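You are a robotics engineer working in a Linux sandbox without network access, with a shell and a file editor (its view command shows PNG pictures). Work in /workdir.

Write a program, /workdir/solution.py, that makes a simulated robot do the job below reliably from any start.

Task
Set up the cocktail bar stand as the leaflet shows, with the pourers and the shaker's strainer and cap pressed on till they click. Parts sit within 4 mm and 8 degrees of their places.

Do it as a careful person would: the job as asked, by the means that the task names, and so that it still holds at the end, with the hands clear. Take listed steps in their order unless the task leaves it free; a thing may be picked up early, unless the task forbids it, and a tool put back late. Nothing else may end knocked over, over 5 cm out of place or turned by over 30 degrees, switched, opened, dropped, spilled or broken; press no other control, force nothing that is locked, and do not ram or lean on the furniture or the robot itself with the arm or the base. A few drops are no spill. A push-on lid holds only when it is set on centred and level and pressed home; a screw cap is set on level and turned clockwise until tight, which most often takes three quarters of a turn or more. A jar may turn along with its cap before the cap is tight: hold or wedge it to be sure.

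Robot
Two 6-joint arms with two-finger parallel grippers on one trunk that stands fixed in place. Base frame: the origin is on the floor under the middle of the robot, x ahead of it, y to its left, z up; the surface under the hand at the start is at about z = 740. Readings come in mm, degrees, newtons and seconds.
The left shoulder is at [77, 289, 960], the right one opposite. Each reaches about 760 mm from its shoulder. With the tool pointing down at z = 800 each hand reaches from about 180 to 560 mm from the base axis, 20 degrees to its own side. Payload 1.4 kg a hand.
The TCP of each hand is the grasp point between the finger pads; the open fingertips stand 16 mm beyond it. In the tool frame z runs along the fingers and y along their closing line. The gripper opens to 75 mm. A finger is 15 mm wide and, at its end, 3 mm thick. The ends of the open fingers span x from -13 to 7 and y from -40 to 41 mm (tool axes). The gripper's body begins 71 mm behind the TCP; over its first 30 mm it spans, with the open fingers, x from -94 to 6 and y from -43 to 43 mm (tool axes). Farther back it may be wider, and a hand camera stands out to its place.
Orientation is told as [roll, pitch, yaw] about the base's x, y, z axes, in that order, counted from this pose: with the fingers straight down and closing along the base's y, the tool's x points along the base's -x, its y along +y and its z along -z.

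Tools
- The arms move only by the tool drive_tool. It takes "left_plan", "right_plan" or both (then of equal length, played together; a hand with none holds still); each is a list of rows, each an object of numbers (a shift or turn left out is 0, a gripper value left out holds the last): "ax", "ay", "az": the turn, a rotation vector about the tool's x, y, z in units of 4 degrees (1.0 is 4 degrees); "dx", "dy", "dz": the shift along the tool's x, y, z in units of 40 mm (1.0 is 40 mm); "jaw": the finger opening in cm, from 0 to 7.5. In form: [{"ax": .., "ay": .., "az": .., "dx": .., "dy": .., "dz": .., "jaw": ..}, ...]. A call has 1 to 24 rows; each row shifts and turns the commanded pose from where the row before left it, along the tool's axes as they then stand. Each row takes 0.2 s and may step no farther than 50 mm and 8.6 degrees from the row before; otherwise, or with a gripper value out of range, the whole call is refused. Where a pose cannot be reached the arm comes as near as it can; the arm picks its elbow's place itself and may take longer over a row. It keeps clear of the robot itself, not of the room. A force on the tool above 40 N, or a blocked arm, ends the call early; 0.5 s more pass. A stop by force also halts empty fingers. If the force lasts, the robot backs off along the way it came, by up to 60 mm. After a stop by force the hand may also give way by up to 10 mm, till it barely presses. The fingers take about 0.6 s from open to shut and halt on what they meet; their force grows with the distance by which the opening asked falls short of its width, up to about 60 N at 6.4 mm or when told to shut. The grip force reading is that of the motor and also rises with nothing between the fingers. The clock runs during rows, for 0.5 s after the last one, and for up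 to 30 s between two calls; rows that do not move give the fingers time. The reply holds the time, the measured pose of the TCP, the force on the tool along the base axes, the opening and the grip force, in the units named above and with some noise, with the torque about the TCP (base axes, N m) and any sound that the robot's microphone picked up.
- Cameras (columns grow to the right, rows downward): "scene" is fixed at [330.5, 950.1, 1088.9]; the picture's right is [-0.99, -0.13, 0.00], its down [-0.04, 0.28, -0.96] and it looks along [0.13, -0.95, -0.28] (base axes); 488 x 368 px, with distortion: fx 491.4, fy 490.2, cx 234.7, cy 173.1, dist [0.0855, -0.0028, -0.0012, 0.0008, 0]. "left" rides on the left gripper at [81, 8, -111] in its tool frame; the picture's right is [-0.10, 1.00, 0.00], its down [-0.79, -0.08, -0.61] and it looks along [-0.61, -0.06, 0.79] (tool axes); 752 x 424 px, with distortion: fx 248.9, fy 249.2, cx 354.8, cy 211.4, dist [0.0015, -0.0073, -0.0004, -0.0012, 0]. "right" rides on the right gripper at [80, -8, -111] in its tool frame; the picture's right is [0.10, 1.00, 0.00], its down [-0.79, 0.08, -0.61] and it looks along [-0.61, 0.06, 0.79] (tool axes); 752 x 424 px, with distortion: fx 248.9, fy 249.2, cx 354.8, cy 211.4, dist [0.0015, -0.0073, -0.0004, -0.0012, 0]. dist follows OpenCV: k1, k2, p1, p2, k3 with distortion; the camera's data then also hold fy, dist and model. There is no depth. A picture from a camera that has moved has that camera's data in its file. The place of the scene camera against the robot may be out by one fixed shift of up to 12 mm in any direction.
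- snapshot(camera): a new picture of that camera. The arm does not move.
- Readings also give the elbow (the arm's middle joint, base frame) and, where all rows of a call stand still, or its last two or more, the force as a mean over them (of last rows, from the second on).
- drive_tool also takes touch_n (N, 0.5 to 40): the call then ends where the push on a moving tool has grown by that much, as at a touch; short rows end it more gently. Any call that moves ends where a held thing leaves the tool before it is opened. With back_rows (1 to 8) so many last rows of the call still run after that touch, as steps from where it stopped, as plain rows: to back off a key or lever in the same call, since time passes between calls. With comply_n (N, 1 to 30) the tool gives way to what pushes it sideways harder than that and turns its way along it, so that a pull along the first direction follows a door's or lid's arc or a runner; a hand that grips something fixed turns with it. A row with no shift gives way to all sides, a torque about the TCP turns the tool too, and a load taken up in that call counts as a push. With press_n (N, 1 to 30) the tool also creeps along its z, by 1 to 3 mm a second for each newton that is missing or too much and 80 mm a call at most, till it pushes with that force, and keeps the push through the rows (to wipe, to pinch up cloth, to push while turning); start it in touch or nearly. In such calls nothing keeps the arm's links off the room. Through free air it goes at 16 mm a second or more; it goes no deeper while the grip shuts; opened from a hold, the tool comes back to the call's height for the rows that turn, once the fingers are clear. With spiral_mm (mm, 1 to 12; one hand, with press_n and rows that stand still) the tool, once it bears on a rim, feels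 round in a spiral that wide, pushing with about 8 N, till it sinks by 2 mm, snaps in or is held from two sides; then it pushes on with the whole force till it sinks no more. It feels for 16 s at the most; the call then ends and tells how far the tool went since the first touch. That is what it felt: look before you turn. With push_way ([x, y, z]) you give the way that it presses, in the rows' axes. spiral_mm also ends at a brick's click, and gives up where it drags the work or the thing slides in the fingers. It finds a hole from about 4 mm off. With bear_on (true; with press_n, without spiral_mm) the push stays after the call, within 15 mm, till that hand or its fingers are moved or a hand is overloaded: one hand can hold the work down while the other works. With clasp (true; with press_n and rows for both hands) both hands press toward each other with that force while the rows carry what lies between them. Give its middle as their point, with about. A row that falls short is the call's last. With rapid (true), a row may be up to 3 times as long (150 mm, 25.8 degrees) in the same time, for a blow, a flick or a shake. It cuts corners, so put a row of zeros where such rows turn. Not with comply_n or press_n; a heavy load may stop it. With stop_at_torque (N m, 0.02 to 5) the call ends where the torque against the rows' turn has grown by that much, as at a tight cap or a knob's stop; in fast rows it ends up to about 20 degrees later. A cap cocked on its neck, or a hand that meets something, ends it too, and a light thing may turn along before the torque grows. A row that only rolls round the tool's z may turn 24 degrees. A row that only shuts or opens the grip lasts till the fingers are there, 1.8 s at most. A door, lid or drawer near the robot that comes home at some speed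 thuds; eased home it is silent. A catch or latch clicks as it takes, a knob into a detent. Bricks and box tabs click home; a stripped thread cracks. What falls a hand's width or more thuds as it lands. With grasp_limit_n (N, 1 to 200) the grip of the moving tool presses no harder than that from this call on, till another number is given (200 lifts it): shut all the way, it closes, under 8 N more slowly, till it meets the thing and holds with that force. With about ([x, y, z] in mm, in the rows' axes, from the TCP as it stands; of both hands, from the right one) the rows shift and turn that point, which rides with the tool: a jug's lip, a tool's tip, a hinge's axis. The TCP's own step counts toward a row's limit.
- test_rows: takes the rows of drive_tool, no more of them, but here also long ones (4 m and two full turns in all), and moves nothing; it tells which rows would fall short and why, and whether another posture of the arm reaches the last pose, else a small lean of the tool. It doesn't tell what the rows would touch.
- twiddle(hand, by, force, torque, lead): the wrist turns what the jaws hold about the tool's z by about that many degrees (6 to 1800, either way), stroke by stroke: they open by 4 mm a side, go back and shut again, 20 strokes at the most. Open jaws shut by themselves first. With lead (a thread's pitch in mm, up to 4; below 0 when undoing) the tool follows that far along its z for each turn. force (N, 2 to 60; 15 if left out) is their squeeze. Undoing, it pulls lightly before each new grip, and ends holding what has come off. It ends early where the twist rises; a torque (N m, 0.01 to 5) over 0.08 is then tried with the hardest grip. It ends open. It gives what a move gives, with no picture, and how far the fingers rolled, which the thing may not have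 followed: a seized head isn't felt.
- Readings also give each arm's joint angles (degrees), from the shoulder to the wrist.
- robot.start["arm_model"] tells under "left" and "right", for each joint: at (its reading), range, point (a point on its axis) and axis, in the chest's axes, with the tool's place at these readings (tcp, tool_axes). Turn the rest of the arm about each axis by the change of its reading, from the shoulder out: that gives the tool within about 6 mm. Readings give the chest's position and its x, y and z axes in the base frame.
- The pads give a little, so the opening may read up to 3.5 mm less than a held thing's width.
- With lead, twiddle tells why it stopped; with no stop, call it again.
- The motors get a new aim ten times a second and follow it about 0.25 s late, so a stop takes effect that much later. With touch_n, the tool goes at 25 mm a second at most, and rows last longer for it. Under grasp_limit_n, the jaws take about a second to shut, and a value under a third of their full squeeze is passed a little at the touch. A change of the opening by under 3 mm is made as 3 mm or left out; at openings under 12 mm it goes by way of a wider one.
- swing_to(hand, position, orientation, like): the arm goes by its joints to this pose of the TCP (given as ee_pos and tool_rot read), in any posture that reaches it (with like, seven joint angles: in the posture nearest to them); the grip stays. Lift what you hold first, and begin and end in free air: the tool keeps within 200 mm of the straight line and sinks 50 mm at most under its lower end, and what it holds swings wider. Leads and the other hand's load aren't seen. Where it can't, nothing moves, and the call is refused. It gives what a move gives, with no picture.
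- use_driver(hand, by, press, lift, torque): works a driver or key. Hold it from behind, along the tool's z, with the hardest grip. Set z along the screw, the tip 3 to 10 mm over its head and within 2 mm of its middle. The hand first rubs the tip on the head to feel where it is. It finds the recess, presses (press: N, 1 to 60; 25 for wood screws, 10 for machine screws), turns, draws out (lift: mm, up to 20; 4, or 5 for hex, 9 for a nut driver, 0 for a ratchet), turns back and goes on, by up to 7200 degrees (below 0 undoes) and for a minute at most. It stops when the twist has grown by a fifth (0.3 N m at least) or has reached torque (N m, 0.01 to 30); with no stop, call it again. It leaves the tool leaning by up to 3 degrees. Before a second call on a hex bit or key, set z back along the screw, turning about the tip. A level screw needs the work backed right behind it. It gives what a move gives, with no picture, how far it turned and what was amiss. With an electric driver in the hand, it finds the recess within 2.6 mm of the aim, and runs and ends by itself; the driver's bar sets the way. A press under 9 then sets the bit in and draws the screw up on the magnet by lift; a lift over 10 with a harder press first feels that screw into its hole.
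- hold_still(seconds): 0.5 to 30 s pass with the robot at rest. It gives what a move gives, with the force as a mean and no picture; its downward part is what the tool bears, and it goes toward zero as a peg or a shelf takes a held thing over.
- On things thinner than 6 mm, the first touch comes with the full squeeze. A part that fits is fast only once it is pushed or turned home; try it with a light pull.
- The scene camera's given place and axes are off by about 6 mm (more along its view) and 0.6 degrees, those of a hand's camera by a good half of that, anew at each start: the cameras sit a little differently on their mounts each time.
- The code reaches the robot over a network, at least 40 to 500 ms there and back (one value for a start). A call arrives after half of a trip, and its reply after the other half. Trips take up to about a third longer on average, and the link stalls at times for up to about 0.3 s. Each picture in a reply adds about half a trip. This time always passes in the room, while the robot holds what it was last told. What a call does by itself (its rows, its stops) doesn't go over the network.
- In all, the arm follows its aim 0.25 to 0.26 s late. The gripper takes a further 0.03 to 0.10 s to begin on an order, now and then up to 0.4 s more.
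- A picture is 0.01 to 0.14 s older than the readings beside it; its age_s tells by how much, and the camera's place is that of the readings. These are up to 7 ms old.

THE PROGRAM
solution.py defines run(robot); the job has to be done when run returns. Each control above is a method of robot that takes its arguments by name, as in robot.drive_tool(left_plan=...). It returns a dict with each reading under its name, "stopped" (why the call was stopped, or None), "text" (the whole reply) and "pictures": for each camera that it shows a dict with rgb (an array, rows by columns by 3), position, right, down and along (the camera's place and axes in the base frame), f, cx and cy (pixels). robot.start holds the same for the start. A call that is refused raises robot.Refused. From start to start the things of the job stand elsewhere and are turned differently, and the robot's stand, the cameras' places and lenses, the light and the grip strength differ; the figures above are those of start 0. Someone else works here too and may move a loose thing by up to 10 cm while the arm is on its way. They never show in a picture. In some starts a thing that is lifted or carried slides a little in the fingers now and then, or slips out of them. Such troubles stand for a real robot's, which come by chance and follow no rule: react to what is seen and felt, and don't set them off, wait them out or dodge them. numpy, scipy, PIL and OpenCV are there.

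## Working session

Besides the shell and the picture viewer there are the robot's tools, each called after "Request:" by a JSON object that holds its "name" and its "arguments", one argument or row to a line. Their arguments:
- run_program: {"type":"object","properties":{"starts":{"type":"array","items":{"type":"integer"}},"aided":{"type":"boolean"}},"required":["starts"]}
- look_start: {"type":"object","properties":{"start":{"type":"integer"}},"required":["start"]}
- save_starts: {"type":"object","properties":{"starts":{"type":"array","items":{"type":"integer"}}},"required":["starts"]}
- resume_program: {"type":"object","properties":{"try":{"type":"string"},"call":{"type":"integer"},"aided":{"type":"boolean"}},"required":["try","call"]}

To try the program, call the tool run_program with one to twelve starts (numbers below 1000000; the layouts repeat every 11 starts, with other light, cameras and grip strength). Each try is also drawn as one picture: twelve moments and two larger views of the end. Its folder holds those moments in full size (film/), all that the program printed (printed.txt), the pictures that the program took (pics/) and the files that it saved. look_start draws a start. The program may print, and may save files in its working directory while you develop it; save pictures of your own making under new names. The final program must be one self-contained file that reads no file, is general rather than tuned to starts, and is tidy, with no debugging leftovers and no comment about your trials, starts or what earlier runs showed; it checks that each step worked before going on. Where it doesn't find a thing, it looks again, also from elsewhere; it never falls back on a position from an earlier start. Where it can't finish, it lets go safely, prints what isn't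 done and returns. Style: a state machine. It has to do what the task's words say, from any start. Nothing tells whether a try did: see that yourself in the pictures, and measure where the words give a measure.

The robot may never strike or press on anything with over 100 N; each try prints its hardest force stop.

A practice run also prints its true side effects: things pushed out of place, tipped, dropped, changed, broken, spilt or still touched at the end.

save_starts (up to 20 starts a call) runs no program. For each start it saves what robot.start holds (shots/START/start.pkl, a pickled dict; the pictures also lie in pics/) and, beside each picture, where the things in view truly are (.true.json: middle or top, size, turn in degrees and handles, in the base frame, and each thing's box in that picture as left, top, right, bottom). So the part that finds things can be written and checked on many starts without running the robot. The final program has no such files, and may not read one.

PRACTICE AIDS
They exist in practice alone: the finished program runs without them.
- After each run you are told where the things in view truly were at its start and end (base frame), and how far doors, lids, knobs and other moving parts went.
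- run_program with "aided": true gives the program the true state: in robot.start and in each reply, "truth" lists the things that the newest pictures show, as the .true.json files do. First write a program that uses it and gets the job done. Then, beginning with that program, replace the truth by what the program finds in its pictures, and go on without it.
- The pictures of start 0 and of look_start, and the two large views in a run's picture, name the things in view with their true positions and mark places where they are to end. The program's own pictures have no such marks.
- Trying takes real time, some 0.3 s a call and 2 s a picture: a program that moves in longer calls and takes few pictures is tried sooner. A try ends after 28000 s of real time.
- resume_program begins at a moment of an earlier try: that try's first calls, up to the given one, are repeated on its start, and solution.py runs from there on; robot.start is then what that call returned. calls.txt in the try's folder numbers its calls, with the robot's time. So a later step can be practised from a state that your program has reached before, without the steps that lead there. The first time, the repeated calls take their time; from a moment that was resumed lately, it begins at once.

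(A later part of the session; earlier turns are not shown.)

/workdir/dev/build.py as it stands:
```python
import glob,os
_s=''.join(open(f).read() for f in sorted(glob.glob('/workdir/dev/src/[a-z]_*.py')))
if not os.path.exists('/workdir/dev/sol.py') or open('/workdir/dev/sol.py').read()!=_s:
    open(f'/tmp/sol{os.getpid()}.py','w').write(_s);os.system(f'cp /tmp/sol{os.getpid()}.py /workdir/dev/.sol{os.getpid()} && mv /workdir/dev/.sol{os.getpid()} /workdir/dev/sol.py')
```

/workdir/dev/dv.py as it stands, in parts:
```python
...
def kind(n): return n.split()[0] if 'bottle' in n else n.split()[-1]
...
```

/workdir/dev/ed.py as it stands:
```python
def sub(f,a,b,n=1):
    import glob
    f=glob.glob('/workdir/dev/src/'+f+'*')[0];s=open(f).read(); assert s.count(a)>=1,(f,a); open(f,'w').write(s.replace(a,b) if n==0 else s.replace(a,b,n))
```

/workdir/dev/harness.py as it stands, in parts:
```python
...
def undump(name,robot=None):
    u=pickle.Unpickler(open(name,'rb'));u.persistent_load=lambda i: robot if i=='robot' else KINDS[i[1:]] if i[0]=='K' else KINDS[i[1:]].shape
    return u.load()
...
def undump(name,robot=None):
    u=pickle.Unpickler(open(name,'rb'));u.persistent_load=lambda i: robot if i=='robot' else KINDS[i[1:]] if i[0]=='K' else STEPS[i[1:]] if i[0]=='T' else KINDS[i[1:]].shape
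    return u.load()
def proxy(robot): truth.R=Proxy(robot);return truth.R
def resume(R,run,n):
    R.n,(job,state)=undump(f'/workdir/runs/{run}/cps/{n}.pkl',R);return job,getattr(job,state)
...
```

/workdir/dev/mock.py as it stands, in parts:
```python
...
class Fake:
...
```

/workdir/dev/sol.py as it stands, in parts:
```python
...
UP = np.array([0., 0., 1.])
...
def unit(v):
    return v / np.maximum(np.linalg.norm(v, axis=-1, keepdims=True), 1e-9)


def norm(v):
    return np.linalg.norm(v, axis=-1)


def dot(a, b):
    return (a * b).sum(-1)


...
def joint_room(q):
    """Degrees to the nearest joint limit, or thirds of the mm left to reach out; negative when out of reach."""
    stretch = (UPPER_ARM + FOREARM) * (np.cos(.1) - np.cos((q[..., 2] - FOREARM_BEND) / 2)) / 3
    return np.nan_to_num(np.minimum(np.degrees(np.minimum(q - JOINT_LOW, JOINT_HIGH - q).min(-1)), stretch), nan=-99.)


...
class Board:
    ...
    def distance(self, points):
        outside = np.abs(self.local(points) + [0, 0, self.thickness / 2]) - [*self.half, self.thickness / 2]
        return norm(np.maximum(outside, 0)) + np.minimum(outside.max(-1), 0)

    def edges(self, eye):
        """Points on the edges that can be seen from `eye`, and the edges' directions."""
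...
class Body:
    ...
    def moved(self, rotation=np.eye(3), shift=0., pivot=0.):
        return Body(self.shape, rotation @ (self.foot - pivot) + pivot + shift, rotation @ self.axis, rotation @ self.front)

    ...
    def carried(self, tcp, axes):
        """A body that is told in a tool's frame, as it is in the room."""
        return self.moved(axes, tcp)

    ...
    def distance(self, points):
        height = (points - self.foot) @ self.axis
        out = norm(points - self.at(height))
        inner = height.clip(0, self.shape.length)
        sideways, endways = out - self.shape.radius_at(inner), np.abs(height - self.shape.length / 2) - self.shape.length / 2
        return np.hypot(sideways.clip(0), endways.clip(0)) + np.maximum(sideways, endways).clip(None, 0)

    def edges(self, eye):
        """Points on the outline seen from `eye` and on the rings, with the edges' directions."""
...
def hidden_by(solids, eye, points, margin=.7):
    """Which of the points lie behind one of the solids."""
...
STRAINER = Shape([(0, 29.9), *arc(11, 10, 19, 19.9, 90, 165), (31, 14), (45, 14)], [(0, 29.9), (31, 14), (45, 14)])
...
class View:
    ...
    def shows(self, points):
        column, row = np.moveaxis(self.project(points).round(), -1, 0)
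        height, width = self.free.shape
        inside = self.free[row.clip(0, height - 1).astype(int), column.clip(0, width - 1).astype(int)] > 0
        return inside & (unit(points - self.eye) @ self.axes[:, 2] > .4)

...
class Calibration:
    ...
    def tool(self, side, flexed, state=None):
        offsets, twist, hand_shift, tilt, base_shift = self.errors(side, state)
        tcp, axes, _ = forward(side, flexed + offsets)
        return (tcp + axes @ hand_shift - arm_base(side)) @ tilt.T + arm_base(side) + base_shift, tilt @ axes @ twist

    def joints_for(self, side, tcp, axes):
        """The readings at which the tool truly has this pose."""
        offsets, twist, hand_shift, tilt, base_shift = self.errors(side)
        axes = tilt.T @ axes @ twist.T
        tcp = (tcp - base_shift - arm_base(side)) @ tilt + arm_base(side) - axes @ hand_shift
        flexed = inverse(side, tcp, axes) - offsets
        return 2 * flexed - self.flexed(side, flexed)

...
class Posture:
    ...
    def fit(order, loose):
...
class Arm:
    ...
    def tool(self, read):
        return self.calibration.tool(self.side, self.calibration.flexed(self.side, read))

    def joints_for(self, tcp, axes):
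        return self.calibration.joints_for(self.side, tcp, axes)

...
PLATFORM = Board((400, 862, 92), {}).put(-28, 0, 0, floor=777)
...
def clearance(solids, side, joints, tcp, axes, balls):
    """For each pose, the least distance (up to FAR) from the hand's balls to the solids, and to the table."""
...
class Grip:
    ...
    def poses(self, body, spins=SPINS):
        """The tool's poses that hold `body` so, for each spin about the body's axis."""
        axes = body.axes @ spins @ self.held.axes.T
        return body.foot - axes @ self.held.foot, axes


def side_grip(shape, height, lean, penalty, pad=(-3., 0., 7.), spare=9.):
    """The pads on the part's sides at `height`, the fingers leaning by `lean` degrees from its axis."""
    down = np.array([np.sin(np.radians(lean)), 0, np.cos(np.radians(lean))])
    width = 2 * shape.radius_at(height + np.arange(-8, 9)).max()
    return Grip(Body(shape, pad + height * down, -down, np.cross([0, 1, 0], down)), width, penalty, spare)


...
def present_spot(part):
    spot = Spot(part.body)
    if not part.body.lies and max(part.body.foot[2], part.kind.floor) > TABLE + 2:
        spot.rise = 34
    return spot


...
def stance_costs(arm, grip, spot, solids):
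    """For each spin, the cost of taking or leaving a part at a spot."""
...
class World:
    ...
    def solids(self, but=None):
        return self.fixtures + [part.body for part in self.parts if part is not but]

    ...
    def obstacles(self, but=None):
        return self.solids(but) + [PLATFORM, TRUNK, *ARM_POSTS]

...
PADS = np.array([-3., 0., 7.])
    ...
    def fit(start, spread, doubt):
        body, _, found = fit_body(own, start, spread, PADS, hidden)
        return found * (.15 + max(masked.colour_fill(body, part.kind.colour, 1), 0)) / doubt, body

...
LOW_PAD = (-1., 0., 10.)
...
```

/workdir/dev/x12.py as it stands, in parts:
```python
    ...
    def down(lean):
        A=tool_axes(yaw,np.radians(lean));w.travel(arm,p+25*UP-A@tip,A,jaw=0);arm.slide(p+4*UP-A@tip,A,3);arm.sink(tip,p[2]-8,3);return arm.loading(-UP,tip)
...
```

```bash
cd /workdir/dev; cat src/e_find.py
```

```text
# ---------------------------------------------------------------- finding the parts

CELL = 3


def view_weight(view, points):
    return view.shows(points) * np.minimum(300 / norm(points - view.eye), 1.3) ** 2


def floor_grid(area):
    """Points over ((x0, x1), (y0, y1)); x grows with the column and y with the row."""
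    return np.mgrid[area[0][0]:area[0][1]:CELL, area[1][0]:area[1][1]:CELL, 0:1][..., 0].T.astype(np.float32)


def overhead(views, grid, wanted):
    """Maps of the grid, averaged over the views. `wanted` holds (level, colour); without colour it is the edges."""
    totals, weights = dict.fromkeys(wanted, 0.), {level: .3 for level, _ in wanted}
    for view in views:
        for level in weights:
            points = grid + np.float32(level * UP)
            pixels, weight = view.project(points), np.float32(view_weight(view, points))[..., None]
            weights[level] = weights[level] + weight
            for colour in {colour for at, colour in wanted if at == level}:
                image = sample(view.likeness(colour), pixels) if colour else edge_field(sample(view.contrast(), pixels))
                totals[level, colour] = totals[level, colour] + weight * image
        view.cache.clear()
    return {key: total / weights[key[0]] for key, total in totals.items()}


def match_outline(field, points, ways):
    """How well level edges, given about their origin, fit an overhead edge map at each cell."""
    reach = int(np.abs(points[:, :2]).max() / CELL) + 2
    kernel = np.zeros((2 * reach + 1, 2 * reach + 1, 2), np.float32)
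    column, row = (points[:, :2] / CELL).round().astype(int).T + reach
    np.add.at(kernel, (row, column), -doubled(ways) / len(points))
    return sum(cv2.filter2D(cv2.GaussianBlur(field[..., k], (0, 0), .6), -1, kernel[..., k]) for k in (0, 1))


def best_cell(grid, score_at, settings):
    """The x, y and setting with the highest score."""
    scores = np.array([score_at(setting) for setting in settings])
    k, row, column = np.unravel_index(scores.argmax(), scores.shape)
    return *grid[row, column, :2], settings[k]


def place_board(board, grid, edges, weight, yaws):
    """The x, y and yaw with which a board, given at the origin, best fits an overhead edge map."""
    points, ways = board.edges(UP)
    return best_cell(grid, lambda yaw: weight * match_outline(edges, points @ turn(-yaw * UP), ways @ turn(-yaw * UP)), yaws)


def find_rack(views, stand):
    rack = Board(RACK_SIZE, RACK_HOLES)
    grid, level = floor_grid(((250, 800), (-700, 700))), TABLE + rack.thickness
    maps = overhead(views, grid, [(level, None), (level, 'pine')])
    pine = cv2.blur(maps[level, 'pine'], (25, 25)) * (stand.distance(grid + level * UP) > 35)
    return rack.put(*place_board(rack, grid, maps[level, None], pine ** .5, np.radians(np.arange(-60, 61, 1.5))))


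def find_leaflet(views, stand):
    """The leaflet leans back behind the stand; its foot is where the table ends and paper begins."""
    grid = floor_grid(((stand.origin[0] + 50, 1000), (-700, 700)))
    paper = overhead(views, grid, [(TABLE, 'paper')])[TABLE, 'paper']
    patch = floor_grid(((-240, 241), (-240, 241)))

    def score_at(yaw):
        back, left = np.moveaxis(patch @ turn(yaw * UP), -1, 0)[:2]
        inside = (back > 0) & (np.abs(left) < LEAFLET_SIZE[1] / 2)
        return cv2.filter2D(paper, -1, np.float32((2. * inside - 1) * (np.abs(back) < 20) * (np.abs(left) < 235)))

    x, y, yaw = best_cell(grid, score_at, np.radians(np.arange(-30, 31, 2)))
    leaflet = Board(LEAFLET_SIZE, {})
    leaflet.axes = turn(yaw * UP) @ turn([0, LEAFLET_LEAN - np.pi / 2, 0])
    leaflet.origin = [x, y, TABLE] + leaflet.axes[:, 0] * leaflet.half[0]
    return leaflet


def find_bystanders(views, stand):
    """The low round things near the table's two ends, each as a drum that covers it."""
    drums = []
    for side in (-1, 1):
        grid = floor_grid(((300, 800), sorted(stand.origin[1] + side * np.array([380, 680]))))
        edges = overhead(views, grid, [(TABLE + 18, None)])[TABLE + 18, None]
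        out = heading(np.linspace(0, 2 * np.pi, 160, endpoint=False))
        x, y, radius = best_cell(grid, lambda radius: match_outline(edges, radius * out, np.cross(UP, out)), np.arange(44, 66, 2))
        drums.append(Body(Shape([(0, radius + 3), (30, radius + 3)]), [x, y, TABLE]))
    return drums


class Posture:
    """A way in which a kind of part may rest: on the table or in the rack, or else on top of `board`."""

    def __init__(self, kind, lying, board=None, likelihood=1.):
        self.kind, self.board, self.floor = kind, board, board.origin[2] if board else TABLE if lying else kind.floor
        self.likelihood = 1. if lying == kind.lies and not board else likelihood
        self.slim = lying and kind.floor == RACK_FLOOR
        yaws = np.arange(0, 360 if lying else 1, 6 if self.slim else 15)
        self.bodies = [kind.resting(lying, self.floor, yaw) for yaw in np.radians(yaws)]
        self.levels = [round(z / 2) * 2 for z in self.bodies[0].at(kind.heights)[:, 2]]
        self.rim = 0 if lying else kind.rim
        self.lowest_seen = TABLE + RACK_SIZE[2] - 4 if self.floor == RACK_FLOOR else self.floor - 5

    def bodies_at(self, spot, boards):
        """The ways to rest at a spot. A slim part is swung about its head, so that it may be propped on a board's edge."""
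        for body in self.bodies:
            body = body.moved(shift=spot)
            if self.slim:
                top = self.kind.heights[-1]
                head, heights = body.at(top), np.linspace(1, top - 12, 24)
                swings = turn(np.radians(np.arange(-16, 50, 2))[:, None] * unit(np.cross(UP, body.axis)))
                points = head + (heights - top)[:, None] * (swings @ body.axis)[:, None]
                gaps = np.min([points[..., 2] - TABLE] + [board.distance(points) for board in boards], axis=0)
                clear = (gaps > body.shape.radius_at(heights) - 1.5).all(1)
                body = body.moved(swings[clear.argmax()], 0, head) if clear.any() else body
            yield body


def likely_spots(views, postures, area, solids):
    """For each posture the places where the views agree on the part's colour and on its rim."""
    grid, spots = floor_grid(area), {}
    wanted = [(level, posture.kind.colour) for posture in postures for level in posture.levels]
    maps = overhead(views, grid, wanted + [(posture.levels[-1], None) for posture in postures if posture.rim])
    for posture in postures:
        kind = posture.kind
        colour = np.mean([maps[level, kind.colour] for level in posture.levels], axis=0)
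        score = cv2.GaussianBlur(colour, (0, 0), .3 + kind.shape.radius / 10)
        if posture.rim:
            out = heading(np.linspace(0, 2 * np.pi, 90, endpoint=False))
            score = (.3 + score) * match_outline(maps[posture.levels[-1], None], posture.rim * out, np.cross(UP, out))
        else:
            score = score - .8 * cv2.GaussianBlur(colour, (0, 0), 3 + kind.shape.radius / 2)
        for solid in solids:
            score *= solid.distance(grid + (posture.lowest_seen + 17) * UP) > 5
        if posture.board:
            score *= posture.board.under(grid)
        peaks = (score == cv2.dilate(score, np.ones((9, 9)))) & (score > .02)
        spots[posture] = grid[peaks][np.argsort(-score[peaks])[:5 + 2 * kind.count]]
    return spots


def find_parts(views, postures, area, solids):
    """Candidates (score, kind, body), best first, from colour and outline in several views. A sure one scores 1."""
    trials = [(posture, body) for posture, spots in likely_spots(views, postures, area, solids).items()
              for spot in spots for body in posture.bodies_at(spot, [solid for solid in solids if isinstance(solid, Board)])]
    if not trials:
        return []
    shifts = np.mgrid[-8:8.1:2, -8:8.1:2, 0:1].reshape(3, -1).T
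    closeness = np.array([view_weight(view, np.array([body.at(posture.kind.heights[-1]) for posture, body in trials]))
                          for view in views])
    closeness *= closeness >= np.sort(closeness, axis=0)[-min(6, len(views))]
    totals, weights = np.zeros((len(trials), len(shifts))), np.full(len(trials), .4)
    for view, close in zip(views, closeness):
        for k in np.flatnonzero(close):
            posture, body = trials[k]
            kind, (points, ways) = posture.kind, body.edges(view.eye)
            seen = view.shows(points) & (points[:, 2] > posture.lowest_seen)
            if seen.sum() > 10:
                weight = close[k] * seen.mean()
                pixels = view.project(points[seen]) + (view.project(body.middle + shifts) - view.project(body.middle))[:, None]
                outline = dot(sample(view.edge_field(1.5), pixels), doubled(view.normals(points[seen], ways[seen]))).mean(1)
                colour = sample(view.likeness(kind.colour), view.project(body.at(kind.heights) + shifts[:, None])).mean((1, 2))
                totals[k] += weight * outline.clip(0) * (.3 + colour) / kind.sure
                weights[k] += weight
        view.cache.clear()
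    return sorted(((score.max() * posture.likelihood, posture.kind, body.moved(shift=shifts[score.argmax()]))
                   for score, (posture, body) in zip(totals / weights[:, None], trials)), key=lambda found: -found[0])


def find_label(views, bottle, solids, trust=0.):
    """The bottle, facing the way in which its side is paler than the glass above and below. `trust` is that in its old front."""
    angles = np.radians(np.arange(360))
    out = heading(angles) @ bottle.axes.T
    label, glass = (bottle.at(heights)[:, None] + bottle.shape.radius * out for heights in (LABEL_HEIGHTS, GLASS_HEIGHTS))
    votes, weights, points = 0., .05, label[::6]
    for view in views:
        weight = view_weight(view, points) * (dot(out, unit(view.eye - points)) - .2).clip(0) ** 2
        weight[weight > 0] *= ~hidden_by(solids, view.eye, points[weight > 0], 3)
        inside, outside = (np.log(sample(view.rgb, view.project(rows))[..., 2] / view.wood[2] + .05) for rows in (label, glass))
        votes += weight.min(0) * np.tanh(4 * (np.percentile(inside, 65, axis=0) - np.median(outside, axis=0) - .55))
        weights += weight.min(0)
    cover = np.tanh((LABEL_REACH - np.abs(wrap(angles[:, None] - angles))) / .05)
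    score = cover @ (votes / weights) + .02 * np.cos(angles[:, None] - angles) @ (1 / (1 + weights)) + trust * np.cos(angles)
    return Body(bottle.shape, bottle.foot, bottle.axis, out[score.argmax()])


def fit_body(view, body, spread, pivot, hidden, blurs=(3, 2, 1.2)):
    """Fit a part's outline in one view. Gives the body, what the view tells of its pose, and the share found."""
    def edges(rotation, shift):
        points, ways = body.moved(rotation, shift, pivot).edges(view.eye)
        good = view.shows(points)
        good[good] = ~hidden(points[good])
        return points[good], ways[good]

    twist, information, found = fit_edges(view, edges, pivot, spread, blurs)
    return body.twisted(twist, pivot), information, found


def spread_along(axes, turns, shifts):
    """A covariance of turn and shift, from their sizes along the columns of `axes`."""
    both = np.kron(np.eye(2), axes)
    return both @ np.diag(np.r_[turns, shifts] ** 2) @ both.T


def resting_spread(body, loose=1.):
    """How far a resting part may be from where it is thought to be."""
    turns = [.02 * loose, .02 * loose, .15] if body.lies else [.004, .004, .001] if body.shape.stands else [.03, .03, .001]
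    return spread_along(np.eye(3), np.multiply(turns, loose), [4 * loose, 4 * loose, .7 * loose ** (1 + body.lies)])


def in_sight(view, points, solids):
    return view.shows(points) & ~hidden_by(solids, view.eye, points)


def glint(view, centre):
    """How much brighter the highlight on a steel ball is than what surrounds the ball, as a logarithm."""
    side, (radius, angle) = unit(np.cross(UP, view.eye - centre)), np.mgrid[0:14:.7, 0:2 * np.pi:.2]
    points = centre + radius[..., None] * heading(angle)[..., :2] @ [side, unit(np.cross(view.eye - centre, side))]
    blue = sample(view.rgb, view.project(points))[..., 2] / view.wood[2] + .1
    return np.log(np.percentile(blue[radius < 7], 97) / np.percentile(blue[radius > 10], 80))


def sight(view, kind, body, solids, spread):
    """A resting part in a close view: its body, the doubt that is left, and how well it shows (0 if it doesn't)."""
    pivot = body.at(kind.heights[-1])
    seen, information, _ = fit_body(view, body, spread, pivot, lambda points: hidden_by(solids, view.eye, points), (4, 3, 2, 1.2))
    points, ways = seen.edges(view.eye)
    good, shift = in_sight(view, points, solids), (seen.at(kind.heights[-1]) - pivot)[:2]
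    if good.sum() < 8 or shift @ np.linalg.solve(spread[3:5, 3:5], shift) > 3.5 ** 2:
        say('    sight none', good.sum(), shift)  #dbg
        return body, spread, 0.
    outline = dot(sample(view.edge_field(1.2), view.project(points[good])), doubled(view.normals(points[good], ways[good])))
    score = outline.sum() / max(good.sum(), len(good) / 3)
    if kind.shape is STIRRER:
        # Any straight edge mimics the rod, so the ball has to show too.
        ball = norm(points[good] - seen.at(kind.heights[-1])) < 9
        score = min(score, outline[ball].sum() / max(ball.sum(), 8))
        score *= np.clip(glint(view, seen.at(kind.heights[-1])) / .6, 0, 1.4) if body.lies else 1
    score *= np.clip(view.colour_fill(seen, kind.colour, .4) / .4, 0, 1)
    say('    sight', seen.middle - body.middle, ang(seen.axes @ body.axes.T), round(score, 2), truth(kind, seen))  #dbg
    keep(view, 'sight_' + kind.name, body=seen, was=body, solids=solids)  #dbg
    return seen, np.linalg.inv(np.linalg.inv(spread) + information), score * (score > .09)


def other_ways(body):
    """A fallen part may also lie farther along, or end for end; a slim one also with its other end propped up."""
    along = body.shape.length * unit(body.axis * [1, 1, 0])
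    flips = [0 * UP, UP] + ([unit(np.cross(UP, along))] if body.shape.length > 8 * body.shape.radius else [])
    return [body.moved(turn(np.pi * flip), share * along, body.middle) for flip in flips for share in np.arange(-2, 3) / 8]


def confirm(views, kind, body, solids):
    """Fit a part in each view, within what the ones before allow. Gives how well they show it (0 unless two do) and its body."""
    def fit(order, loose):
        now, spread, scores = body, resting_spread(body, loose), []
        for view in order:
            seen, left, score = sight(view, kind, now, solids, spread)
            if score:
                now, spread = seen, left + np.diag([.004] * 3 + [2., 2., 1.5]) ** 2
                scores.append(score)
        return sum(scores) * (len(scores) > 1), now

    return max((fit(views[k:] + views[:k], loose) for k in range(max(len(views), 1)) for loose in (1, 2)), key=lambda fit: fit[0])
```

```bash
cd /workdir/dev; cat t12.py | head -30; ls ../runs/048_start201/cps | tr '\n' ' ' | cut -c1-900; cat x7.py | head -60
```

```text
from harness import *
for k in KINDS.values():
    t=time.time();G=list(rough_grips(k));print(k.name,len(G),round(time.time()-t,2),sorted({round(g.width) for g in G}))
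import mock
sol.say=lambda *a:0
def show(run,n,lay):
    R=proxy(mock.Fake(lay));job,state=resume(R,run,n);w=job.world;step=job.step or next(s for s in STEPS.values() if not job.is_done(s))
    for p in w.parts:
        if p.kind is step.kind and not p.seat:
            t=time.time();S=w.obstacles(p)
            print(run,step.name,p.body.middle,p.body.axis)
            for g in fetching_grips(w.arms,p,S): print('   grip h %.0f'%((PADS-g.held.foot)@g.held.axis),g.held.axis,'w %.1f pen %.1f cost %.1f'%(g.width,g.penalty,least_cost(w.arms,g,p,S)),g.rough)
            print('  t',round(time.time()-t,1));r=routes(w,step,p,True);c,arm,g,spin=r.first_pick(present_spot(p),0);print('  route',c,arm.side,g.held.axis,g.width,g.rough,round(time.time()-t,1))
show('044_start117',416,7)
show('044_start118',1332,8)
show('044_start119',891,9)
show('044_start119',852,9)
1007.pkl 1052.pkl 1089.pkl 1124.pkl 1191.pkl 1227.pkl 1304.pkl 141.pkl 1523.pkl 1594.pkl 1833.pkl 221.pkl 268.pkl 328.pkl 460.pkl 569.pkl 594.pkl 653.pkl 670.pkl 686.pkl 702.pkl 720.pkl 747.pkl 767.pkl 776.pkl 811.pkl 922.pkl 955.pkl 99.pkl 
from harness import *
import harness
ONLY=None
def run(robot,only=None,res=None,cap=2200):
    R=proxy(robot);job=Job(R);state=job.survey
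    if res: job,state=resume(R,*res)
    if only:
        for k in STEPS: job.setbacks[k]=0 if any(k.startswith(o) for o in only) else job.PATIENCE
    t0=time.process_time()
    while state and R.n<cap:
        if state.__name__ in('plan','search','recover','finish'): mark(R,job,state)
        else: print(f'[{R.n} {R.clock:.0f}s] {state.__name__}')
        try: state=state()
        except (Trouble,robot.Refused) as e:
            print('TROUBLE',end=' ');state=job.note(e)
        except Exception as e:
            print('CRASH',traceback.format_exc()[-900:]);state=job.note(e)
    import resource;print('cpu',round(time.process_time()-t0),'mem',resource.getrusage(0).ru_maxrss//1000)
    harness.summary(R,job)
```

```bash
cd /workdir/dev; cat > t29.py <<'E'
from harness import *
import mock,glob
R=proxy(mock.Fake(3));job,state=resume(R,'048_start201',328);w=job.world
for i in (83,84,85,86):
    v=undump(glob.glob(f'/workdir/runs/048_start201/views/{i:03d}_*')[0])
    tcp,axes=w.calibration.tool(v.side,v.joints)
    pts=v.was.carried(tcp,axes).edges(v.eye)[0]
    print(i,'eye',v.eye,'tcp',tcp,len(pts))
    for s in w.solids():
        h=hidden_by([s],v.eye,pts)
        if h.any(): print('   ',type(s).__name__,s.middle,h.sum(),'eye dist',s.distance(v.eye))
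E
./py t29.py
```

```text
83 eye [428.7 -65.6 833. ] tcp [487.3  45.3 887.3] 132
84 eye [429.7 -64.5 803.3] tcp [488.6  45.3 859.5] 132
    Board [459.2  -2.7 770. ] 71 eye dist 33.33740679630216
    Body [495.5  55.7 803.5] 53 eye dist 117.24404138938782
85 eye [439.9 -55.9 790. ] tcp [492.4  38.7 873.5] 132
    Board [459.2  -2.7 770. ] 132 eye dist 20.03912846004596
86 eye [439.2 -56.6 801.6] tcp [492.1  37.9 884.8] 132
    Board [459.2  -2.7 770. ] 132 eye dist 31.59860789232812
```

```bash
cd /workdir/dev; cat ed.py; cat > p1.py <<'E'
from ed import sub
sub('b','''    way = unit(eye - points)
    for solid in solids:
        middle, reach, limit = solid.middle, solid.reach + 1, -1. if isinstance(solid, Board) else margin
        nearest = dot(middle - points, way)
        near = ~hidden & (nearest > -reach) & (norm(points + nearest[:, None] * way - middle) < reach)
        if near.any():
            first = np.maximum(nearest[near] - reach, 0)[:, None]
            steps = first + (nearest[near, None] + reach - first) * np.linspace(.1, 1, 40) ** 1.5
''','''    way, away = unit(eye - points), norm(eye - points)
    for solid in solids:
        middle, reach, limit = solid.middle, solid.reach + 1, -1. if isinstance(solid, Board) else margin
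        nearest = dot(middle - points, way)
        first, last = np.maximum(nearest - reach, 0), np.minimum(nearest + reach, away)
        near = ~hidden & (first < last) & (norm(points + nearest[:, None] * way - middle) < reach)
        if near.any():
            steps = first[near, None] + (last - first)[near, None] * np.linspace(.1, 1, 40) ** 1.5
''')
sub('j','''        fits += [fit(held.moved(shift=slide * down[3:]), loose + 4 * np.outer(down, down), proof) for slide in range(-15, 36, 5) if slide]
''','''        slid = [held.moved(shift=slide * down[3:]) for slide in range(-15, 36, 5) if slide]
        fits += [fit(body, loose + 4 * np.outer(down, down), proof) for body in slid if body.distance(PADS) < 12]
''')
sub('j','''    return max(fits, key=lambda fit: fit[0])[1]


def tip_stations''','''    return max([(.03, held), *fits], key=lambda fit: fit[0])[1]


def tip_stations''')
sub('j','''    """Where a part sits in the hand, in the tool's frame.

    It is taken to have swung between the pads if that fits much better, and to have slid if that fits `proof` times as well.
''','''    """Where a part sits in the hand, in the tool's frame; unchanged if it hardly shows.

    It is taken to have swung between the pads if that fits much better, and to have slid if that fits `proof` times as well.
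''')
E
python3 p1.py; python3 build.py; ./py t29.py; grep -n "strainer" ../runs/048_start209/printed.txt | head -30 | cut -c1-160; ls ../runs/048_start209/cps | tr '\n' ' '
```

```text
def sub(f,a,b,n=1):
    import glob
    f=glob.glob('/workdir/dev/src/'+f+'*')[0];s=open(f).read(); assert s.count(a)>=1,(f,a); open(f,'w').write(s.replace(a,b) if n==0 else s.replace(a,b,n))
83 eye [428.7 -65.6 833. ] tcp [487.3  45.3 887.3] 132
84 eye [429.7 -64.5 803.3] tcp [488.6  45.3 859.5] 132
    Body [495.5  55.7 803.5] 53 eye dist 117.24404138938782
85 eye [439.9 -55.9 790. ] tcp [492.4  38.7 873.5] 132
86 eye [439.2 -56.6 801.6] tcp [492.1  37.9 884.8] 132
13:  candidate strainer [ 205.5 -221.3  762.5] [0. 0. 1.] 1.61 T[3, -1, 0] z[740.0, 785.0] tilt0 yaw-150.0
561:strainer cost 6.2 right axis [ 0.2 -0.  -1. ] at [ 205.5 -221.3  762.5]
567:TROUBLE strainer: the part is not where it was
571:TROUBLE strainer: the part is lost
575:  candidate strainer [ 169.5 -240.3  762.5] [0. 0. 1.] 1.36 T[4, -2, 0] z[740.0, 785.0] tilt0 yaw-150.0
577:  candidate strainer [ 169.5 -239.3  762.5] [0. 0. 1.] 1.4 T[4, -3, 0] z[740.0, 785.0] tilt0 yaw-150.0
581:strainer cost inf left axis [ 0.3 -0.  -0.9] at [ 169.  -239.3  762.9]
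582:TROUBLE strainer: no arm can take the part
588:strainer cost inf left axis [ 0.3 -0.  -0.9] at [ 168.9 -239.8  762.9]
589:TROUBLE strainer: no arm can take the part
595:strainer cost inf left axis [ 0.3 -0.  -0.9] at [ 169.1 -239.7  761.9]
596:TROUBLE strainer: no arm can take the part
602:strainer cost inf left axis [ 0.3 -0.  -0.9] at [ 169.3 -240.8  764.6]
603:TROUBLE strainer: no arm can take the part
609:strainer cost inf left axis [ 0.3 -0.  -0.9] at [ 169.2 -238.8  764. ]
610:TROUBLE strainer: no arm can take the part
616:strainer cost inf left axis [ 0.3 -0.  -0.9] at [ 168.7 -239.7  762.7]
617:TROUBLE strainer: no arm can take the part
623:strainer cost inf left axis [ 0.3 -0.  -0.9] at [ 168.9 -242.4  763.3]
624:TROUBLE strainer: no arm can take the part
1155:Not done: strainer, cap
1157:setbacks {'tin': 1, 'strainer': 9, 'pick 1': 2} calls 1538 clock 3092.6
103.pkl 1082.pkl 1146.pkl 1241.pkl 1325.pkl 148.pkl 1537.pkl 191.pkl 261.pkl 321.pkl 351.pkl 451.pkl 491.pkl 549.pkl 561.pkl 564.pkl 621.pkl 652.pkl 686.pkl 693.pkl 703.pkl 750.pkl 758.pkl 770.pkl 779.pkl 790.pkl 798.pkl 808.pkl 819.pkl 853.pkl 891.pkl 932.pkl 969.pkl 975.pkl 985.pkl 
```

```bash
cd /workdir/dev; cat src/f_move.py; sed -n 1,118p src/a_kin.py | grep -n "def \|RANGE\|LIMIT" 
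```

```text
# ---------------------------------------------------------------- driving an arm

class Trouble(Exception):
    """A step went wrong in a way that a fresh look and a new try may mend."""


class OutOfReach(Trouble):
    """The arm cannot get there."""


class Blocked(OutOfReach):
    """The hand has met something that was not known to be there."""


class Arm:
    """One arm, driven by its joints: `aim` is what the motors are told, `read` is where they have got to."""

    STIFFNESS = np.array([80., 80., 80., 10., 10., 10.])
    SLIP = np.radians([.08, .15, .2, .15, .1, .1])

    def __init__(self, robot, side, calibration):
        self.robot, self.side, self.calibration = robot, side, calibration
        self.clicks = self.rows = 0
        self.take(robot.start)
        self.aim = self.read
        # Each joint trails its aim by a bias, plus its friction in the way it last moved. Both are learnt.
        self.trail = np.radians([(0, .3), (-.3, 1.3), (-.2, .5), (0, .7), (0, .7), (0, .5)])
        self.trail_doubt = np.radians([.1, .4, .25, .25, .2, .2])[:, None, None] ** 2 * np.eye(2)

    def listen(self, reply):
        self.clicks += any(sound in str(reply.get('heard')) for sound in ('snap', 'click'))
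        return reply

    def take(self, reply):
        self.reply, self.opening = self.listen(reply), reply[f'{self.side}_width']
        azimuth, shoulder, _, elbow, pitch, swing, roll = np.radians(reply[f'{self.side}_joint angles'])
        mirror = -SIGN[self.side]
        self.read = np.array([mirror * azimuth, shoulder, elbow, pitch, mirror * (np.pi / 2 - swing), mirror * roll])
        self.sharpen(reply[f'{self.side}_ee_pos'], read_axes(reply[f'{self.side}_tool_rot']), np.zeros(3), .0005)

    def sharpen(self, place, axes, point, doubt):
        """Readings are rounded; the told place of a point of the tool, with the tool's axes, sharpens the joints'."""
        noise = np.array([.04] * 3 + [.0005] * 3)
        tcp, now, _ = forward(self.side, self.read)
        misfit = np.r_[place - tcp - now @ point, turn_of(axes @ now.T)] / noise
        slope = self.jacobian(point) / noise[:, None]
        self.read = self.read + np.linalg.solve(slope.T @ slope + np.eye(6) / doubt ** 2, slope.T @ misfit)

    def tool(self, read):
        return self.calibration.tool(self.side, self.calibration.flexed(self.side, read))

    def joints_for(self, tcp, axes):
        return self.calibration.joints_for(self.side, tcp, axes)

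    @property
    def pose(self):
        return self.calibration.tool(self.side, self.calibration.flexed(self.side, self.read, self.aim - self.read))

    def look(self):
        picture = self.listen(self.robot.snapshot(camera=self.side))['pictures'][self.side]
        place, axes = self.calibration.told_mount[self.side]
        self.sharpen(picture['position'], picture_axes(picture) @ axes.T, place, .001)
        view = View(picture, self.side, self.calibration.flexed(self.side, self.read, self.aim - self.read), self.opening)
        self.calibration.pose_view(view)
        view.mask_hand(*self.calibration.mount[self.side])
        view.learn_wood()
        return view

    def rest(self):
        """Make the present reading the aim. The aim is only reckoned from the rows, so it drifts, and a stop loses it."""
        tcp, axes, _ = forward(self.side, self.read)
        aim = self.read
        self.take(self.robot.swing_to(hand=self.side, position=tcp.tolist(), like=self.reply[f'{self.side}_joint angles'],
                                      orientation=Rotation.from_matrix(axes @ FINGERS_DOWN).as_euler('xyz', True).tolist()))
        self.aim, self.rows = aim, 0

    def regain(self, path):
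        """Rest after a call that ended early. Hard by the robot's own body that is refused, so first go back along the path."""
        for _ in range(4):
            try:
                return self.rest()
            except self.robot.Refused:
                self.aim, back = self.read, path[max(norm(path - self.read).argmin() - 1, 0)]
                self.play(self.rows_for([back])[:24])
                self.aim = back

    def paced(self, path, step):
        """The path cut into rows of at most `step` mm, and of as much turn as suits that."""
        tcp, axes, _ = forward(self.side, path)
        lengths = np.maximum(norm(np.diff(tcp, axis=0)), 330 * norm(turn_of(axes[:-1].transpose(0, 2, 1) @ axes[1:])))
        along = np.r_[0, np.cumsum(lengths + 1e-6)]
        marks = np.linspace(0, along[-1], int(along[-1] / step) + 2)[1:]
        return np.column_stack([np.interp(marks, along, joint) for joint in path.T])

    def rows_for(self, aims):
        aims = np.vstack([self.aim, *(self.paced(np.array(pair), 44) for pair in zip([self.aim, *aims], aims))])
        tcp, axes, _ = forward(self.side, aims)
        back = axes[:-1].transpose(0, 2, 1)
        steps = np.c_[apply(back, np.diff(tcp, axis=0)) / 40, np.degrees(turn_of(back @ axes[1:])) / 4]
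        return [dict(zip(('dx', 'dy', 'dz', 'ax', 'ay', 'az'), step)) for step in steps.tolist()]

    def play(self, rows):
        self.rows += len(rows)
        self.take(self.robot.drive_tool(**{f'{self.side}_plan': rows}))

    def drive(self, aims, jaw=None):
        """Play one row for each aim. The fingers close to `jaw` at the start, or open to it at the end."""
        opens = int(jaw is not None and jaw > self.opening + 2)
        if opens and len(aims) > 1:
            aims = [*aims, aims[-1]]
        rows = self.rows_for(aims)
        if jaw is not None:
            rows[-opens]['jaw'] = float(np.clip(jaw, 0, 75)) / 10
        for first in range(0, len(rows), 24):
            self.play(rows[first:first + 24])
            why = self.reply['stopped']
            if why or any('reach' in key for key in self.reply):
                self.regain(np.vstack([self.aim, aims]))
                raise Trouble(why) if why else OutOfReach(f'the {self.side} arm fell short')
        self.aim = aims[-1]

    def relax(self):
        """Stop pushing on whatever the tool touches."""
        self.drive([self.read + self.trail[:, 0]])

    def place_of(self, point):
        tcp, axes = self.pose
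        return tcp + axes @ point

    def set_jaw(self, opening):
        self.drive([self.aim], opening)

    def with_friction(self, path):
        """The aims that make the joints follow `path`, and the way in which each joint moved last."""
        bias, friction = self.trail.T
        way, aims = np.clip((self.aim - self.read - bias) / friction, -1, 1), []
        for before, now in zip([self.read, *path], path):
            way = np.clip(way + (now - before) / .002, -1, 1)
            aims.append(now + bias + way * friction)
        return aims, way

    def learn_friction(self, way, moved):
        for k in np.flatnonzero(moved & (np.abs(way) == 1)):
            row, doubt = np.array([1., way[k]]), self.trail_doubt[k] + np.diag([.001, .0005]) ** 2
            gain = doubt @ row / (row @ doubt @ row + .005 ** 2)
            self.trail[k] += gain * np.clip(self.aim[k] - self.read[k] - row @ self.trail[k], -.012, .012)
            self.trail_doubt[k] = doubt - np.outer(gain, row @ doubt)
        self.trail[:, 1] = self.trail[:, 1].clip(.003, .045)

    def follow(self, corners, step, jaw=None, free=True):
        """Go by the joints through the corners, easing into each. `free` says that nothing will be touched."""
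        path = []
        for start, end in zip([self.read, *corners], corners):
            rows = self.paced(start + np.linspace(0, 1, 20)[:, None] * (end - start), step)
            path += [*rows[:-1], end + .25 * (np.vstack([start, rows])[-2] - end), end]
        self.trace(np.array(path), jaw, free)

    def loading(self, force, point):
        """How far the aims must lie beyond the joints for `point` of the tool to push with `force`."""
        return force @ self.jacobian(point)[:3] / 1000 / self.STIFFNESS

    def trace(self, path, jaw=None, free=True, load=0.):
        if not joint_room(path).min() > min(-1, joint_room(self.read) - 1):
            raise OutOfReach(f'a move is out of the {self.side} arm\'s reach')
        aims, way = self.with_friction(path)
        aims = np.array(aims) + load
        before = np.vstack([self.read, path])[max(len(path) - 4, 0)]
        self.drive(aims, jaw)
        if free:
            self.learn_friction(way, way * (self.read - before) > .01)

    def line(self, tcp, axes, step, pivot=np.zeros(3)):
        """Readings along a straight move of `pivot`, a point in the tool's frame."""
        start, start_axes = self.tool(self.read)
        rotation = turn_of(axes @ start_axes.T)
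        first, last = start + start_axes @ pivot, tcp + axes @ pivot
        share = np.linspace(0, 1, int(max(norm(last - first), 200 * norm(rotation)) / step) + 2)[1:, None]
        axes = turn(share * rotation) @ start_axes
        return self.joints_for(first + share * (last - first) - axes @ pivot, axes)

    def slide(self, tcp, axes, step, free=True, pivot=np.zeros(3)):
        self.trace(self.line(tcp, axes, step, pivot), free=free)

    def feel_down(self, tcp, axes):
        """Go down to a pose in short stretches, so that the hand never comes to lean hard on something unforeseen."""
        path = self.line(tcp, axes, 5)
        for stretch in np.array_split(path, (len(path) + 3) // 4):
            self.trace(stretch, free=False)
            lag = self.tool(self.read)[0] - self.tool(stretch[-1])[0]
            say('    lag', lag)  #dbg
            if lag[2] > 7 and norm(lag) > 12:
                self.relax()
                self.lift(15, 5)
                raise Blocked('the hand has met something')

    def lift(self, height, step=8):
        """Go straight up, as far as the arm reaches."""
        tcp, axes = self.tool(self.read)
        path = self.line(tcp + max(height, 1) * UP, axes, step)
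        path = path[np.minimum.accumulate(joint_room(path)) > -1]
        if len(path):
            with contextlib.suppress(OutOfReach):
                self.trace(path, free=False)

    def dip(self, point, depth):
        """Lower a point of the tool by the shoulder alone, so that no other joint slips."""
        bias, friction = self.trail[1]
        start = max(self.aim[1], self.read[1] + bias + .6 * friction)
        aims = np.tile(self.aim, (7, 1))
        aims[:, 1] = np.linspace(start, max(start, self.read[1] + bias + friction) - depth / self.jacobian(point)[2, 1], len(aims))
        self.drive(aims)

    def sink(self, point, level, stride=4.):
        """Lower a point of the tool to a level, or until it rests on something."""
        stalls, height = 0, self.place_of(point)[2]
        while stalls < 2 and height > level + .8:
            depth, before = min(height - level, stride), height
            self.dip(point, depth)
            height = self.place_of(point)[2]
            stalls = stalls + 1 if before - height < .3 * depth else 0

    def line_up(self, tcp, axes, point, height, within, tries, step=2):
        """Bring `point` of the tool to where a dip by `height` takes it to its place in this pose. Gives what settle gives."""
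        fall = self.jacobian(point)[:3, 1]
        tcp = tcp + height * fall / fall[2]
        if norm(tcp + axes @ point - self.place_of(point)) > 4:
            self.slide(tcp, axes, step, free=False, pivot=point)
        return self.settle(tcp, axes, point, within, tries, fall)

    def jacobian(self, point):
        """How a point of the tool shifts (mm) and the tool turns with each joint."""
        tcp, axes, _ = forward(self.side, self.read + 1e-5 * np.eye(7, 6))
        place = tcp + axes @ point
        return np.c_[place[:6] - place[6], turn_of(axes[:6] @ axes[6].T)].T / 1e-5

    def settle(self, tcp, axes, point, within, tries, fall=-UP, give=.03):
        """Nudge the joints until `point` of the tool is where this pose has it. Gives what is left, in tolerances.

        Sideways errors count as they will be once the point has gone on along `fall` to its proper height.
        It stops when a joint gives way by more than `give` beyond its friction.
        """
        weights, (bias, friction) = np.eye(6), self.trail.T
        weights[:2, 2] = -fall[:2] / fall[2]
        weights /= np.array(within)[:, None]
        for count in range(tries + 1):
            now, now_axes = self.pose
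            error = weights @ np.r_[tcp + axes @ point - now - now_axes @ point, turn_of(axes @ now_axes.T)]
            blocked = (np.abs(self.aim - self.read - bias) > friction + give).any()
            if norm(error) < 1 or count == tries or blocked:
                return norm(error)
            slope = weights @ self.jacobian(point)
            # Few joints should move, since each one that does may slip too far.
            choices = []
            for moving in np.mgrid[(slice(2),) * 6].reshape(6, -1).T[1:]:
                used = slope * moving
                change = np.linalg.solve(used.T @ used + np.eye(6) / .03 ** 2, used.T @ error)
                choices.append((norm(error - used @ change) ** 2 + ((used * self.SLIP) ** 2).sum(), change))
            change = min(choices, key=lambda choice: choice[0])[1]
            way, lag = np.sign(change), self.aim - self.read - bias
            push = np.maximum(way * lag, .85 * friction) + np.maximum(.8 * np.abs(change), .6 * self.SLIP)
            self.drive([self.read + bias + np.where(way, way * push, .8 * lag)])
24:def unit(v):
28:def norm(v):
32:def dot(a, b):
36:def wrap(angle):
40:def heading(angle):
44:def turn(vector):
48:def turn_of(matrix):
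52:def apply(matrices, vectors):
56:def tool_axes(yaw, lean):
64:def arm_base(side):
68:def forward(side, q):
74:    def way(pitch):
87:def inverse(side, tcp, axes):
108:def joint_room(q):
114:def gravity_torque(side, q):
```

```bash
cd /workdir/dev; cat > t30.py <<'E'
from harness import *
import mock
sol.say=lambda *a:0
R=proxy(mock.Fake(0));job,state=resume(R,'048_start209',750);w=job.world
p=[p for p in w.parts if p.kind.name=='strainer'][0];print(p.body.foot)
S=w.obstacles(p)
for name,SS in (('all',S),('noplat',[s for s in S if s is not PLATFORM]),('nobody',w.solids(p))):
  for arm in w.arms:
    print(name,arm.side,[(l,round(float(stance_costs(arm,side_grip(STRAINER,40,l,0,LOW_PAD),present_spot(p),SS).min()),1)) for l in range(-70,71,10)])
E
./py t30.py; sed -n 56,118p src/a_kin.py; ls ../runs/048_start209/; ls ../runs/048_start209/film
```

```text
[ 168.9 -239.3  740.4]
all left [(-70, inf), (-60, inf), (-50, inf), (-40, inf), (-30, inf), (-20, inf), (-10, inf), (0, inf), (10, inf), (20, inf), (30, inf), (40, inf), (50, inf), (60, inf), (70, inf)]
all right [(-70, inf), (-60, inf), (-50, inf), (-40, inf), (-30, inf), (-20, inf), (-10, inf), (0, inf), (10, inf), (20, inf), (30, inf), (40, inf), (50, inf), (60, inf), (70, inf)]
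noplat left [(-70, inf), (-60, inf), (-50, 3.4), (-40, 3.1), (-30, 3.0), (-20, 5.0), (-10, inf), (0, inf), (10, inf), (20, 5.5), (30, 2.5), (40, 1.5), (50, 1.0), (60, 0.7), (70, inf)]
noplat right [(-70, inf), (-60, inf), (-50, 0.9), (-40, 0.8), (-30, 0.8), (-20, 1.1), (-10, 1.3), (0, 1.6), (10, 2.3), (20, 3.2), (30, 3.6), (40, 6.0), (50, 45.1), (60, inf), (70, inf)]
nobody left [(-70, inf), (-60, inf), (-50, 3.4), (-40, 3.1), (-30, 3.0), (-20, 3.3), (-10, 5.2), (0, inf), (10, inf), (20, 4.2), (30, 1.0), (40, 0.7), (50, 0.6), (60, 0.6), (70, inf)]
nobody right [(-70, inf), (-60, inf), (-50, 0.9), (-40, 0.8), (-30, 0.7), (-20, 0.7), (-10, 0.8), (0, 1.0), (10, 1.5), (20, 2.3), (30, 2.6), (40, 3.0), (50, 4.1), (60, inf), (70, inf)]
def tool_axes(yaw, lean):
    """The tool closing level, its fingers leaning from straight down toward the heading `yaw`."""
    ahead, lean = heading(np.asarray(yaw, float)), np.asarray(lean, float)[..., None]
    z = np.sin(lean) * ahead - np.cos(lean) * UP
    y = np.cross(UP, ahead) + 0 * z
    return np.stack([np.cross(y, z), y, z], -1)


def arm_base(side):
    return np.array([60., 300. * SIGN[side], 960.])


def forward(side, q):
    """TCP, tool axes and the places of elbow, forearm end and wrist motor for joint angles q[..., 6]."""
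    out = heading(q[..., 0])
    across = np.cross(UP, out)
    a = np.moveaxis(q, -1, 0)[..., None]

    def way(pitch):
        return np.sin(pitch) * out + np.cos(pitch) * UP

    pitch = a[1] + a[2] + a[3]
    elbow = arm_base(side) + 20 * out + UPPER_ARM * way(a[1])
    forearm = elbow + FOREARM * way(a[1] + a[2] - FOREARM_BEND)
    wrist = forearm + WRIST * way(pitch)
    z = np.cos(a[4]) * way(pitch) + np.sin(a[4]) * across
    y = np.cos(a[5]) * (np.cos(a[4]) * across - np.sin(a[4]) * way(pitch)) + np.sin(a[5]) * way(pitch - np.pi / 2)
    axes = np.stack([np.cross(y, z), y, z], -1)
    return wrist + axes @ WRIST_TO_TCP, axes, np.stack([elbow, forearm, wrist + 65 * way(pitch - np.pi / 2)], -2)


def inverse(side, tcp, axes):
    """Joint angles for tool poses; NaN where they are out of reach."""
    wrist = tcp - axes @ WRIST_TO_TCP - arm_base(side)
    azimuth = np.arctan2(wrist[..., 1], wrist[..., 0])
    out = heading(azimuth)
    across = np.cross(UP, out)
    y, z = axes[..., 1], axes[..., 2]
    swing = np.arcsin(np.clip(dot(z, across), -1, 1))
    pitch = np.arctan2(dot(z, out), z[..., 2]) % (2 * np.pi)
    r = dot(wrist, out) - 20 - WRIST * np.sin(pitch)
    h = wrist[..., 2] - WRIST * np.cos(pitch)
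    cos = (r * r + h * h - UPPER_ARM ** 2 - FOREARM ** 2) / (2 * UPPER_ARM * FOREARM)
    bend = np.arccos(np.where(np.abs(cos) <= 1, cos, np.nan))
    shoulder = np.arctan2(r, h) - np.arctan2(FOREARM * np.sin(bend), UPPER_ARM + FOREARM * cos)
    s, c = np.sin(pitch)[..., None], np.cos(pitch)[..., None]
    level = np.cos(swing)[..., None] * across - np.sin(swing)[..., None] * (s * out + c * UP)
    roll = np.arctan2(dot(y, s * UP - c * out), dot(y, level))
    elbow = bend + FOREARM_BEND
    return np.stack([azimuth, shoulder, elbow, pitch - shoulder - elbow, swing, roll], -1)


def joint_room(q):
    """Degrees to the nearest joint limit, or thirds of the mm left to reach out; negative when out of reach."""
    stretch = (UPPER_ARM + FOREARM) * (np.cos(.1) - np.cos((q[..., 2] - FOREARM_BEND) / 2)) / 3
    return np.nan_to_num(np.minimum(np.degrees(np.minimum(q - JOINT_LOW, JOINT_HIGH - q).min(-1)), stretch), nan=-99.)


def gravity_torque(side, q):
    """Rough torque of the arm's own weight on each joint, N m."""
    tcp, axes, links = forward(side, q[..., None, :] + 1e-4 * np.eye(7, 6))
    height = 1.1 * links[..., 0, 2] + .95 * links[..., 1, 2] + 1.2 * (tcp + axes @ [-38., 0., -120.])[..., 2]
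    return 9.81e-3 * (height[..., 6:] - height[..., :6]) / 1e-4
calls.txt
cps
film
film.png
pics
printed.txt
solution.py
truthlog.pkl
views
00_0s.png
01_50s.png
02_157s.png
03_269s.png
04_418s.png
05_816s.png
06_1008s.png
07_1387s.png
08_1708s.png
09_2102s.png
10_2864s.png
11_3093s.png
```

```bash
cd /workdir/dev; cat > t30.py <<'E'
from harness import *
import mock
sol.say=lambda *a:0
R=proxy(mock.Fake(0));job,state=resume(R,'048_start209',750);w=job.world
p=[p for p in w.parts if p.kind.name=='strainer'][0];print(p.body.foot)
S=w.obstacles(p)
for h,pad in ((40,LOW_PAD),(37,(2,0,13.)),(8,LOW_PAD),(10,(2,0,13.))):
 for rise in (0,33):
  for arm in w.arms:
    out=[]
    for l in range(-60,61,10):
        g=side_grip(STRAINER,h,l,0,pad);tcp,axes=g.poses(p.body);G=[];H=[];Rm=[]
        for r in (0,rise/2,rise):
            q=arm.joints_for(tcp+r*UP,axes);room=joint_room(q);q=np.nan_to_num(q)
            a,b=clearance(S,arm.side,q,tcp+r*UP,axes,g.balls);G.append(a);H.append(b);Rm.append(room)
        G,H,Rm=[np.min(x,0) for x in (G,H,Rm)]
        ok=(Rm>0)&(H>0)
        if ok.any(): out.append((l,int(G[ok].max())))
    print(h,rise,arm.side,out)
E
./py t30.py; grep -n "PLATFORM" -r /workdir/dev/*.py /workdir/dev/notes* 2>/dev/null | grep -v "sol.py" | head
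```

```text
[ 168.9 -239.3  740.4]
40 0 left [(-50, -13), (-40, -14), (-30, -15), (-20, -17), (-10, -24), (20, -44), (30, -38), (40, -29), (50, -20), (60, -18)]
40 0 right [(-50, -7), (-40, -8), (-30, -8), (-20, -8), (-10, -8), (0, -16), (10, -24), (20, -33), (30, -40), (40, -43), (50, -54)]
40 33 left [(-50, -22), (-40, -22), (-30, -22), (-20, -25), (-10, -24), (20, -44), (30, -38), (40, -33), (50, -21), (60, -21)]
40 33 right [(-50, -11), (-40, -11), (-30, -11), (-20, -11), (-10, -10), (0, -16), (10, -24), (20, -33), (30, -40), (40, -43), (50, -54)]
37 0 left [(-50, -10), (-40, -11), (-30, -13), (-20, -15), (-10, -23), (20, -43), (30, -38), (40, -30), (50, -21), (60, -18)]
37 0 right [(-50, -3), (-40, -4), (-30, -4), (-20, -5), (-10, -6), (0, -13), (10, -24), (20, -32), (30, -42), (40, -44), (50, -55)]
37 33 left [(-50, -20), (-40, -20), (-30, -20), (-20, -23), (-10, -23), (20, -44), (30, -38), (40, -35), (50, -22), (60, -21)]
37 33 right [(-50, -7), (-40, -7), (-30, -7), (-20, -7), (-10, -7), (0, -13), (10, -24), (20, -32), (30, -42), (40, -44), (50, -55)]
8 0 left [(-30, -13), (-20, -19), (-10, -34), (20, -51), (30, -54)]
8 0 right [(-30, 5), (-20, 0), (-10, -8), (0, -19), (10, -29), (20, -48), (30, -54)]
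8 33 left [(-30, -21), (-20, -23), (-10, -34), (20, -52), (30, -54)]
8 33 right [(-30, -9), (-20, -9), (-10, -9), (0, -19), (10, -29), (20, -48), (30, -54)]
10 0 left [(-30, -10), (-20, -16), (-10, -31), (0, -57), (20, -55), (30, -50), (40, -39), (50, -27)]
10 0 right [(-30, 6), (-20, 2), (-10, -6), (0, -16), (10, -26), (20, -42), (30, -56), (40, -56), (50, -59)]
10 33 left [(-30, -19), (-20, -21), (-10, -31), (20, -55), (30, -50), (40, -39), (50, -27)]
10 33 right [(-30, -7), (-20, -7), (-10, -6), (0, -16), (10, -26), (20, -42), (30, -56), (40, -56), (50, -59)]
```

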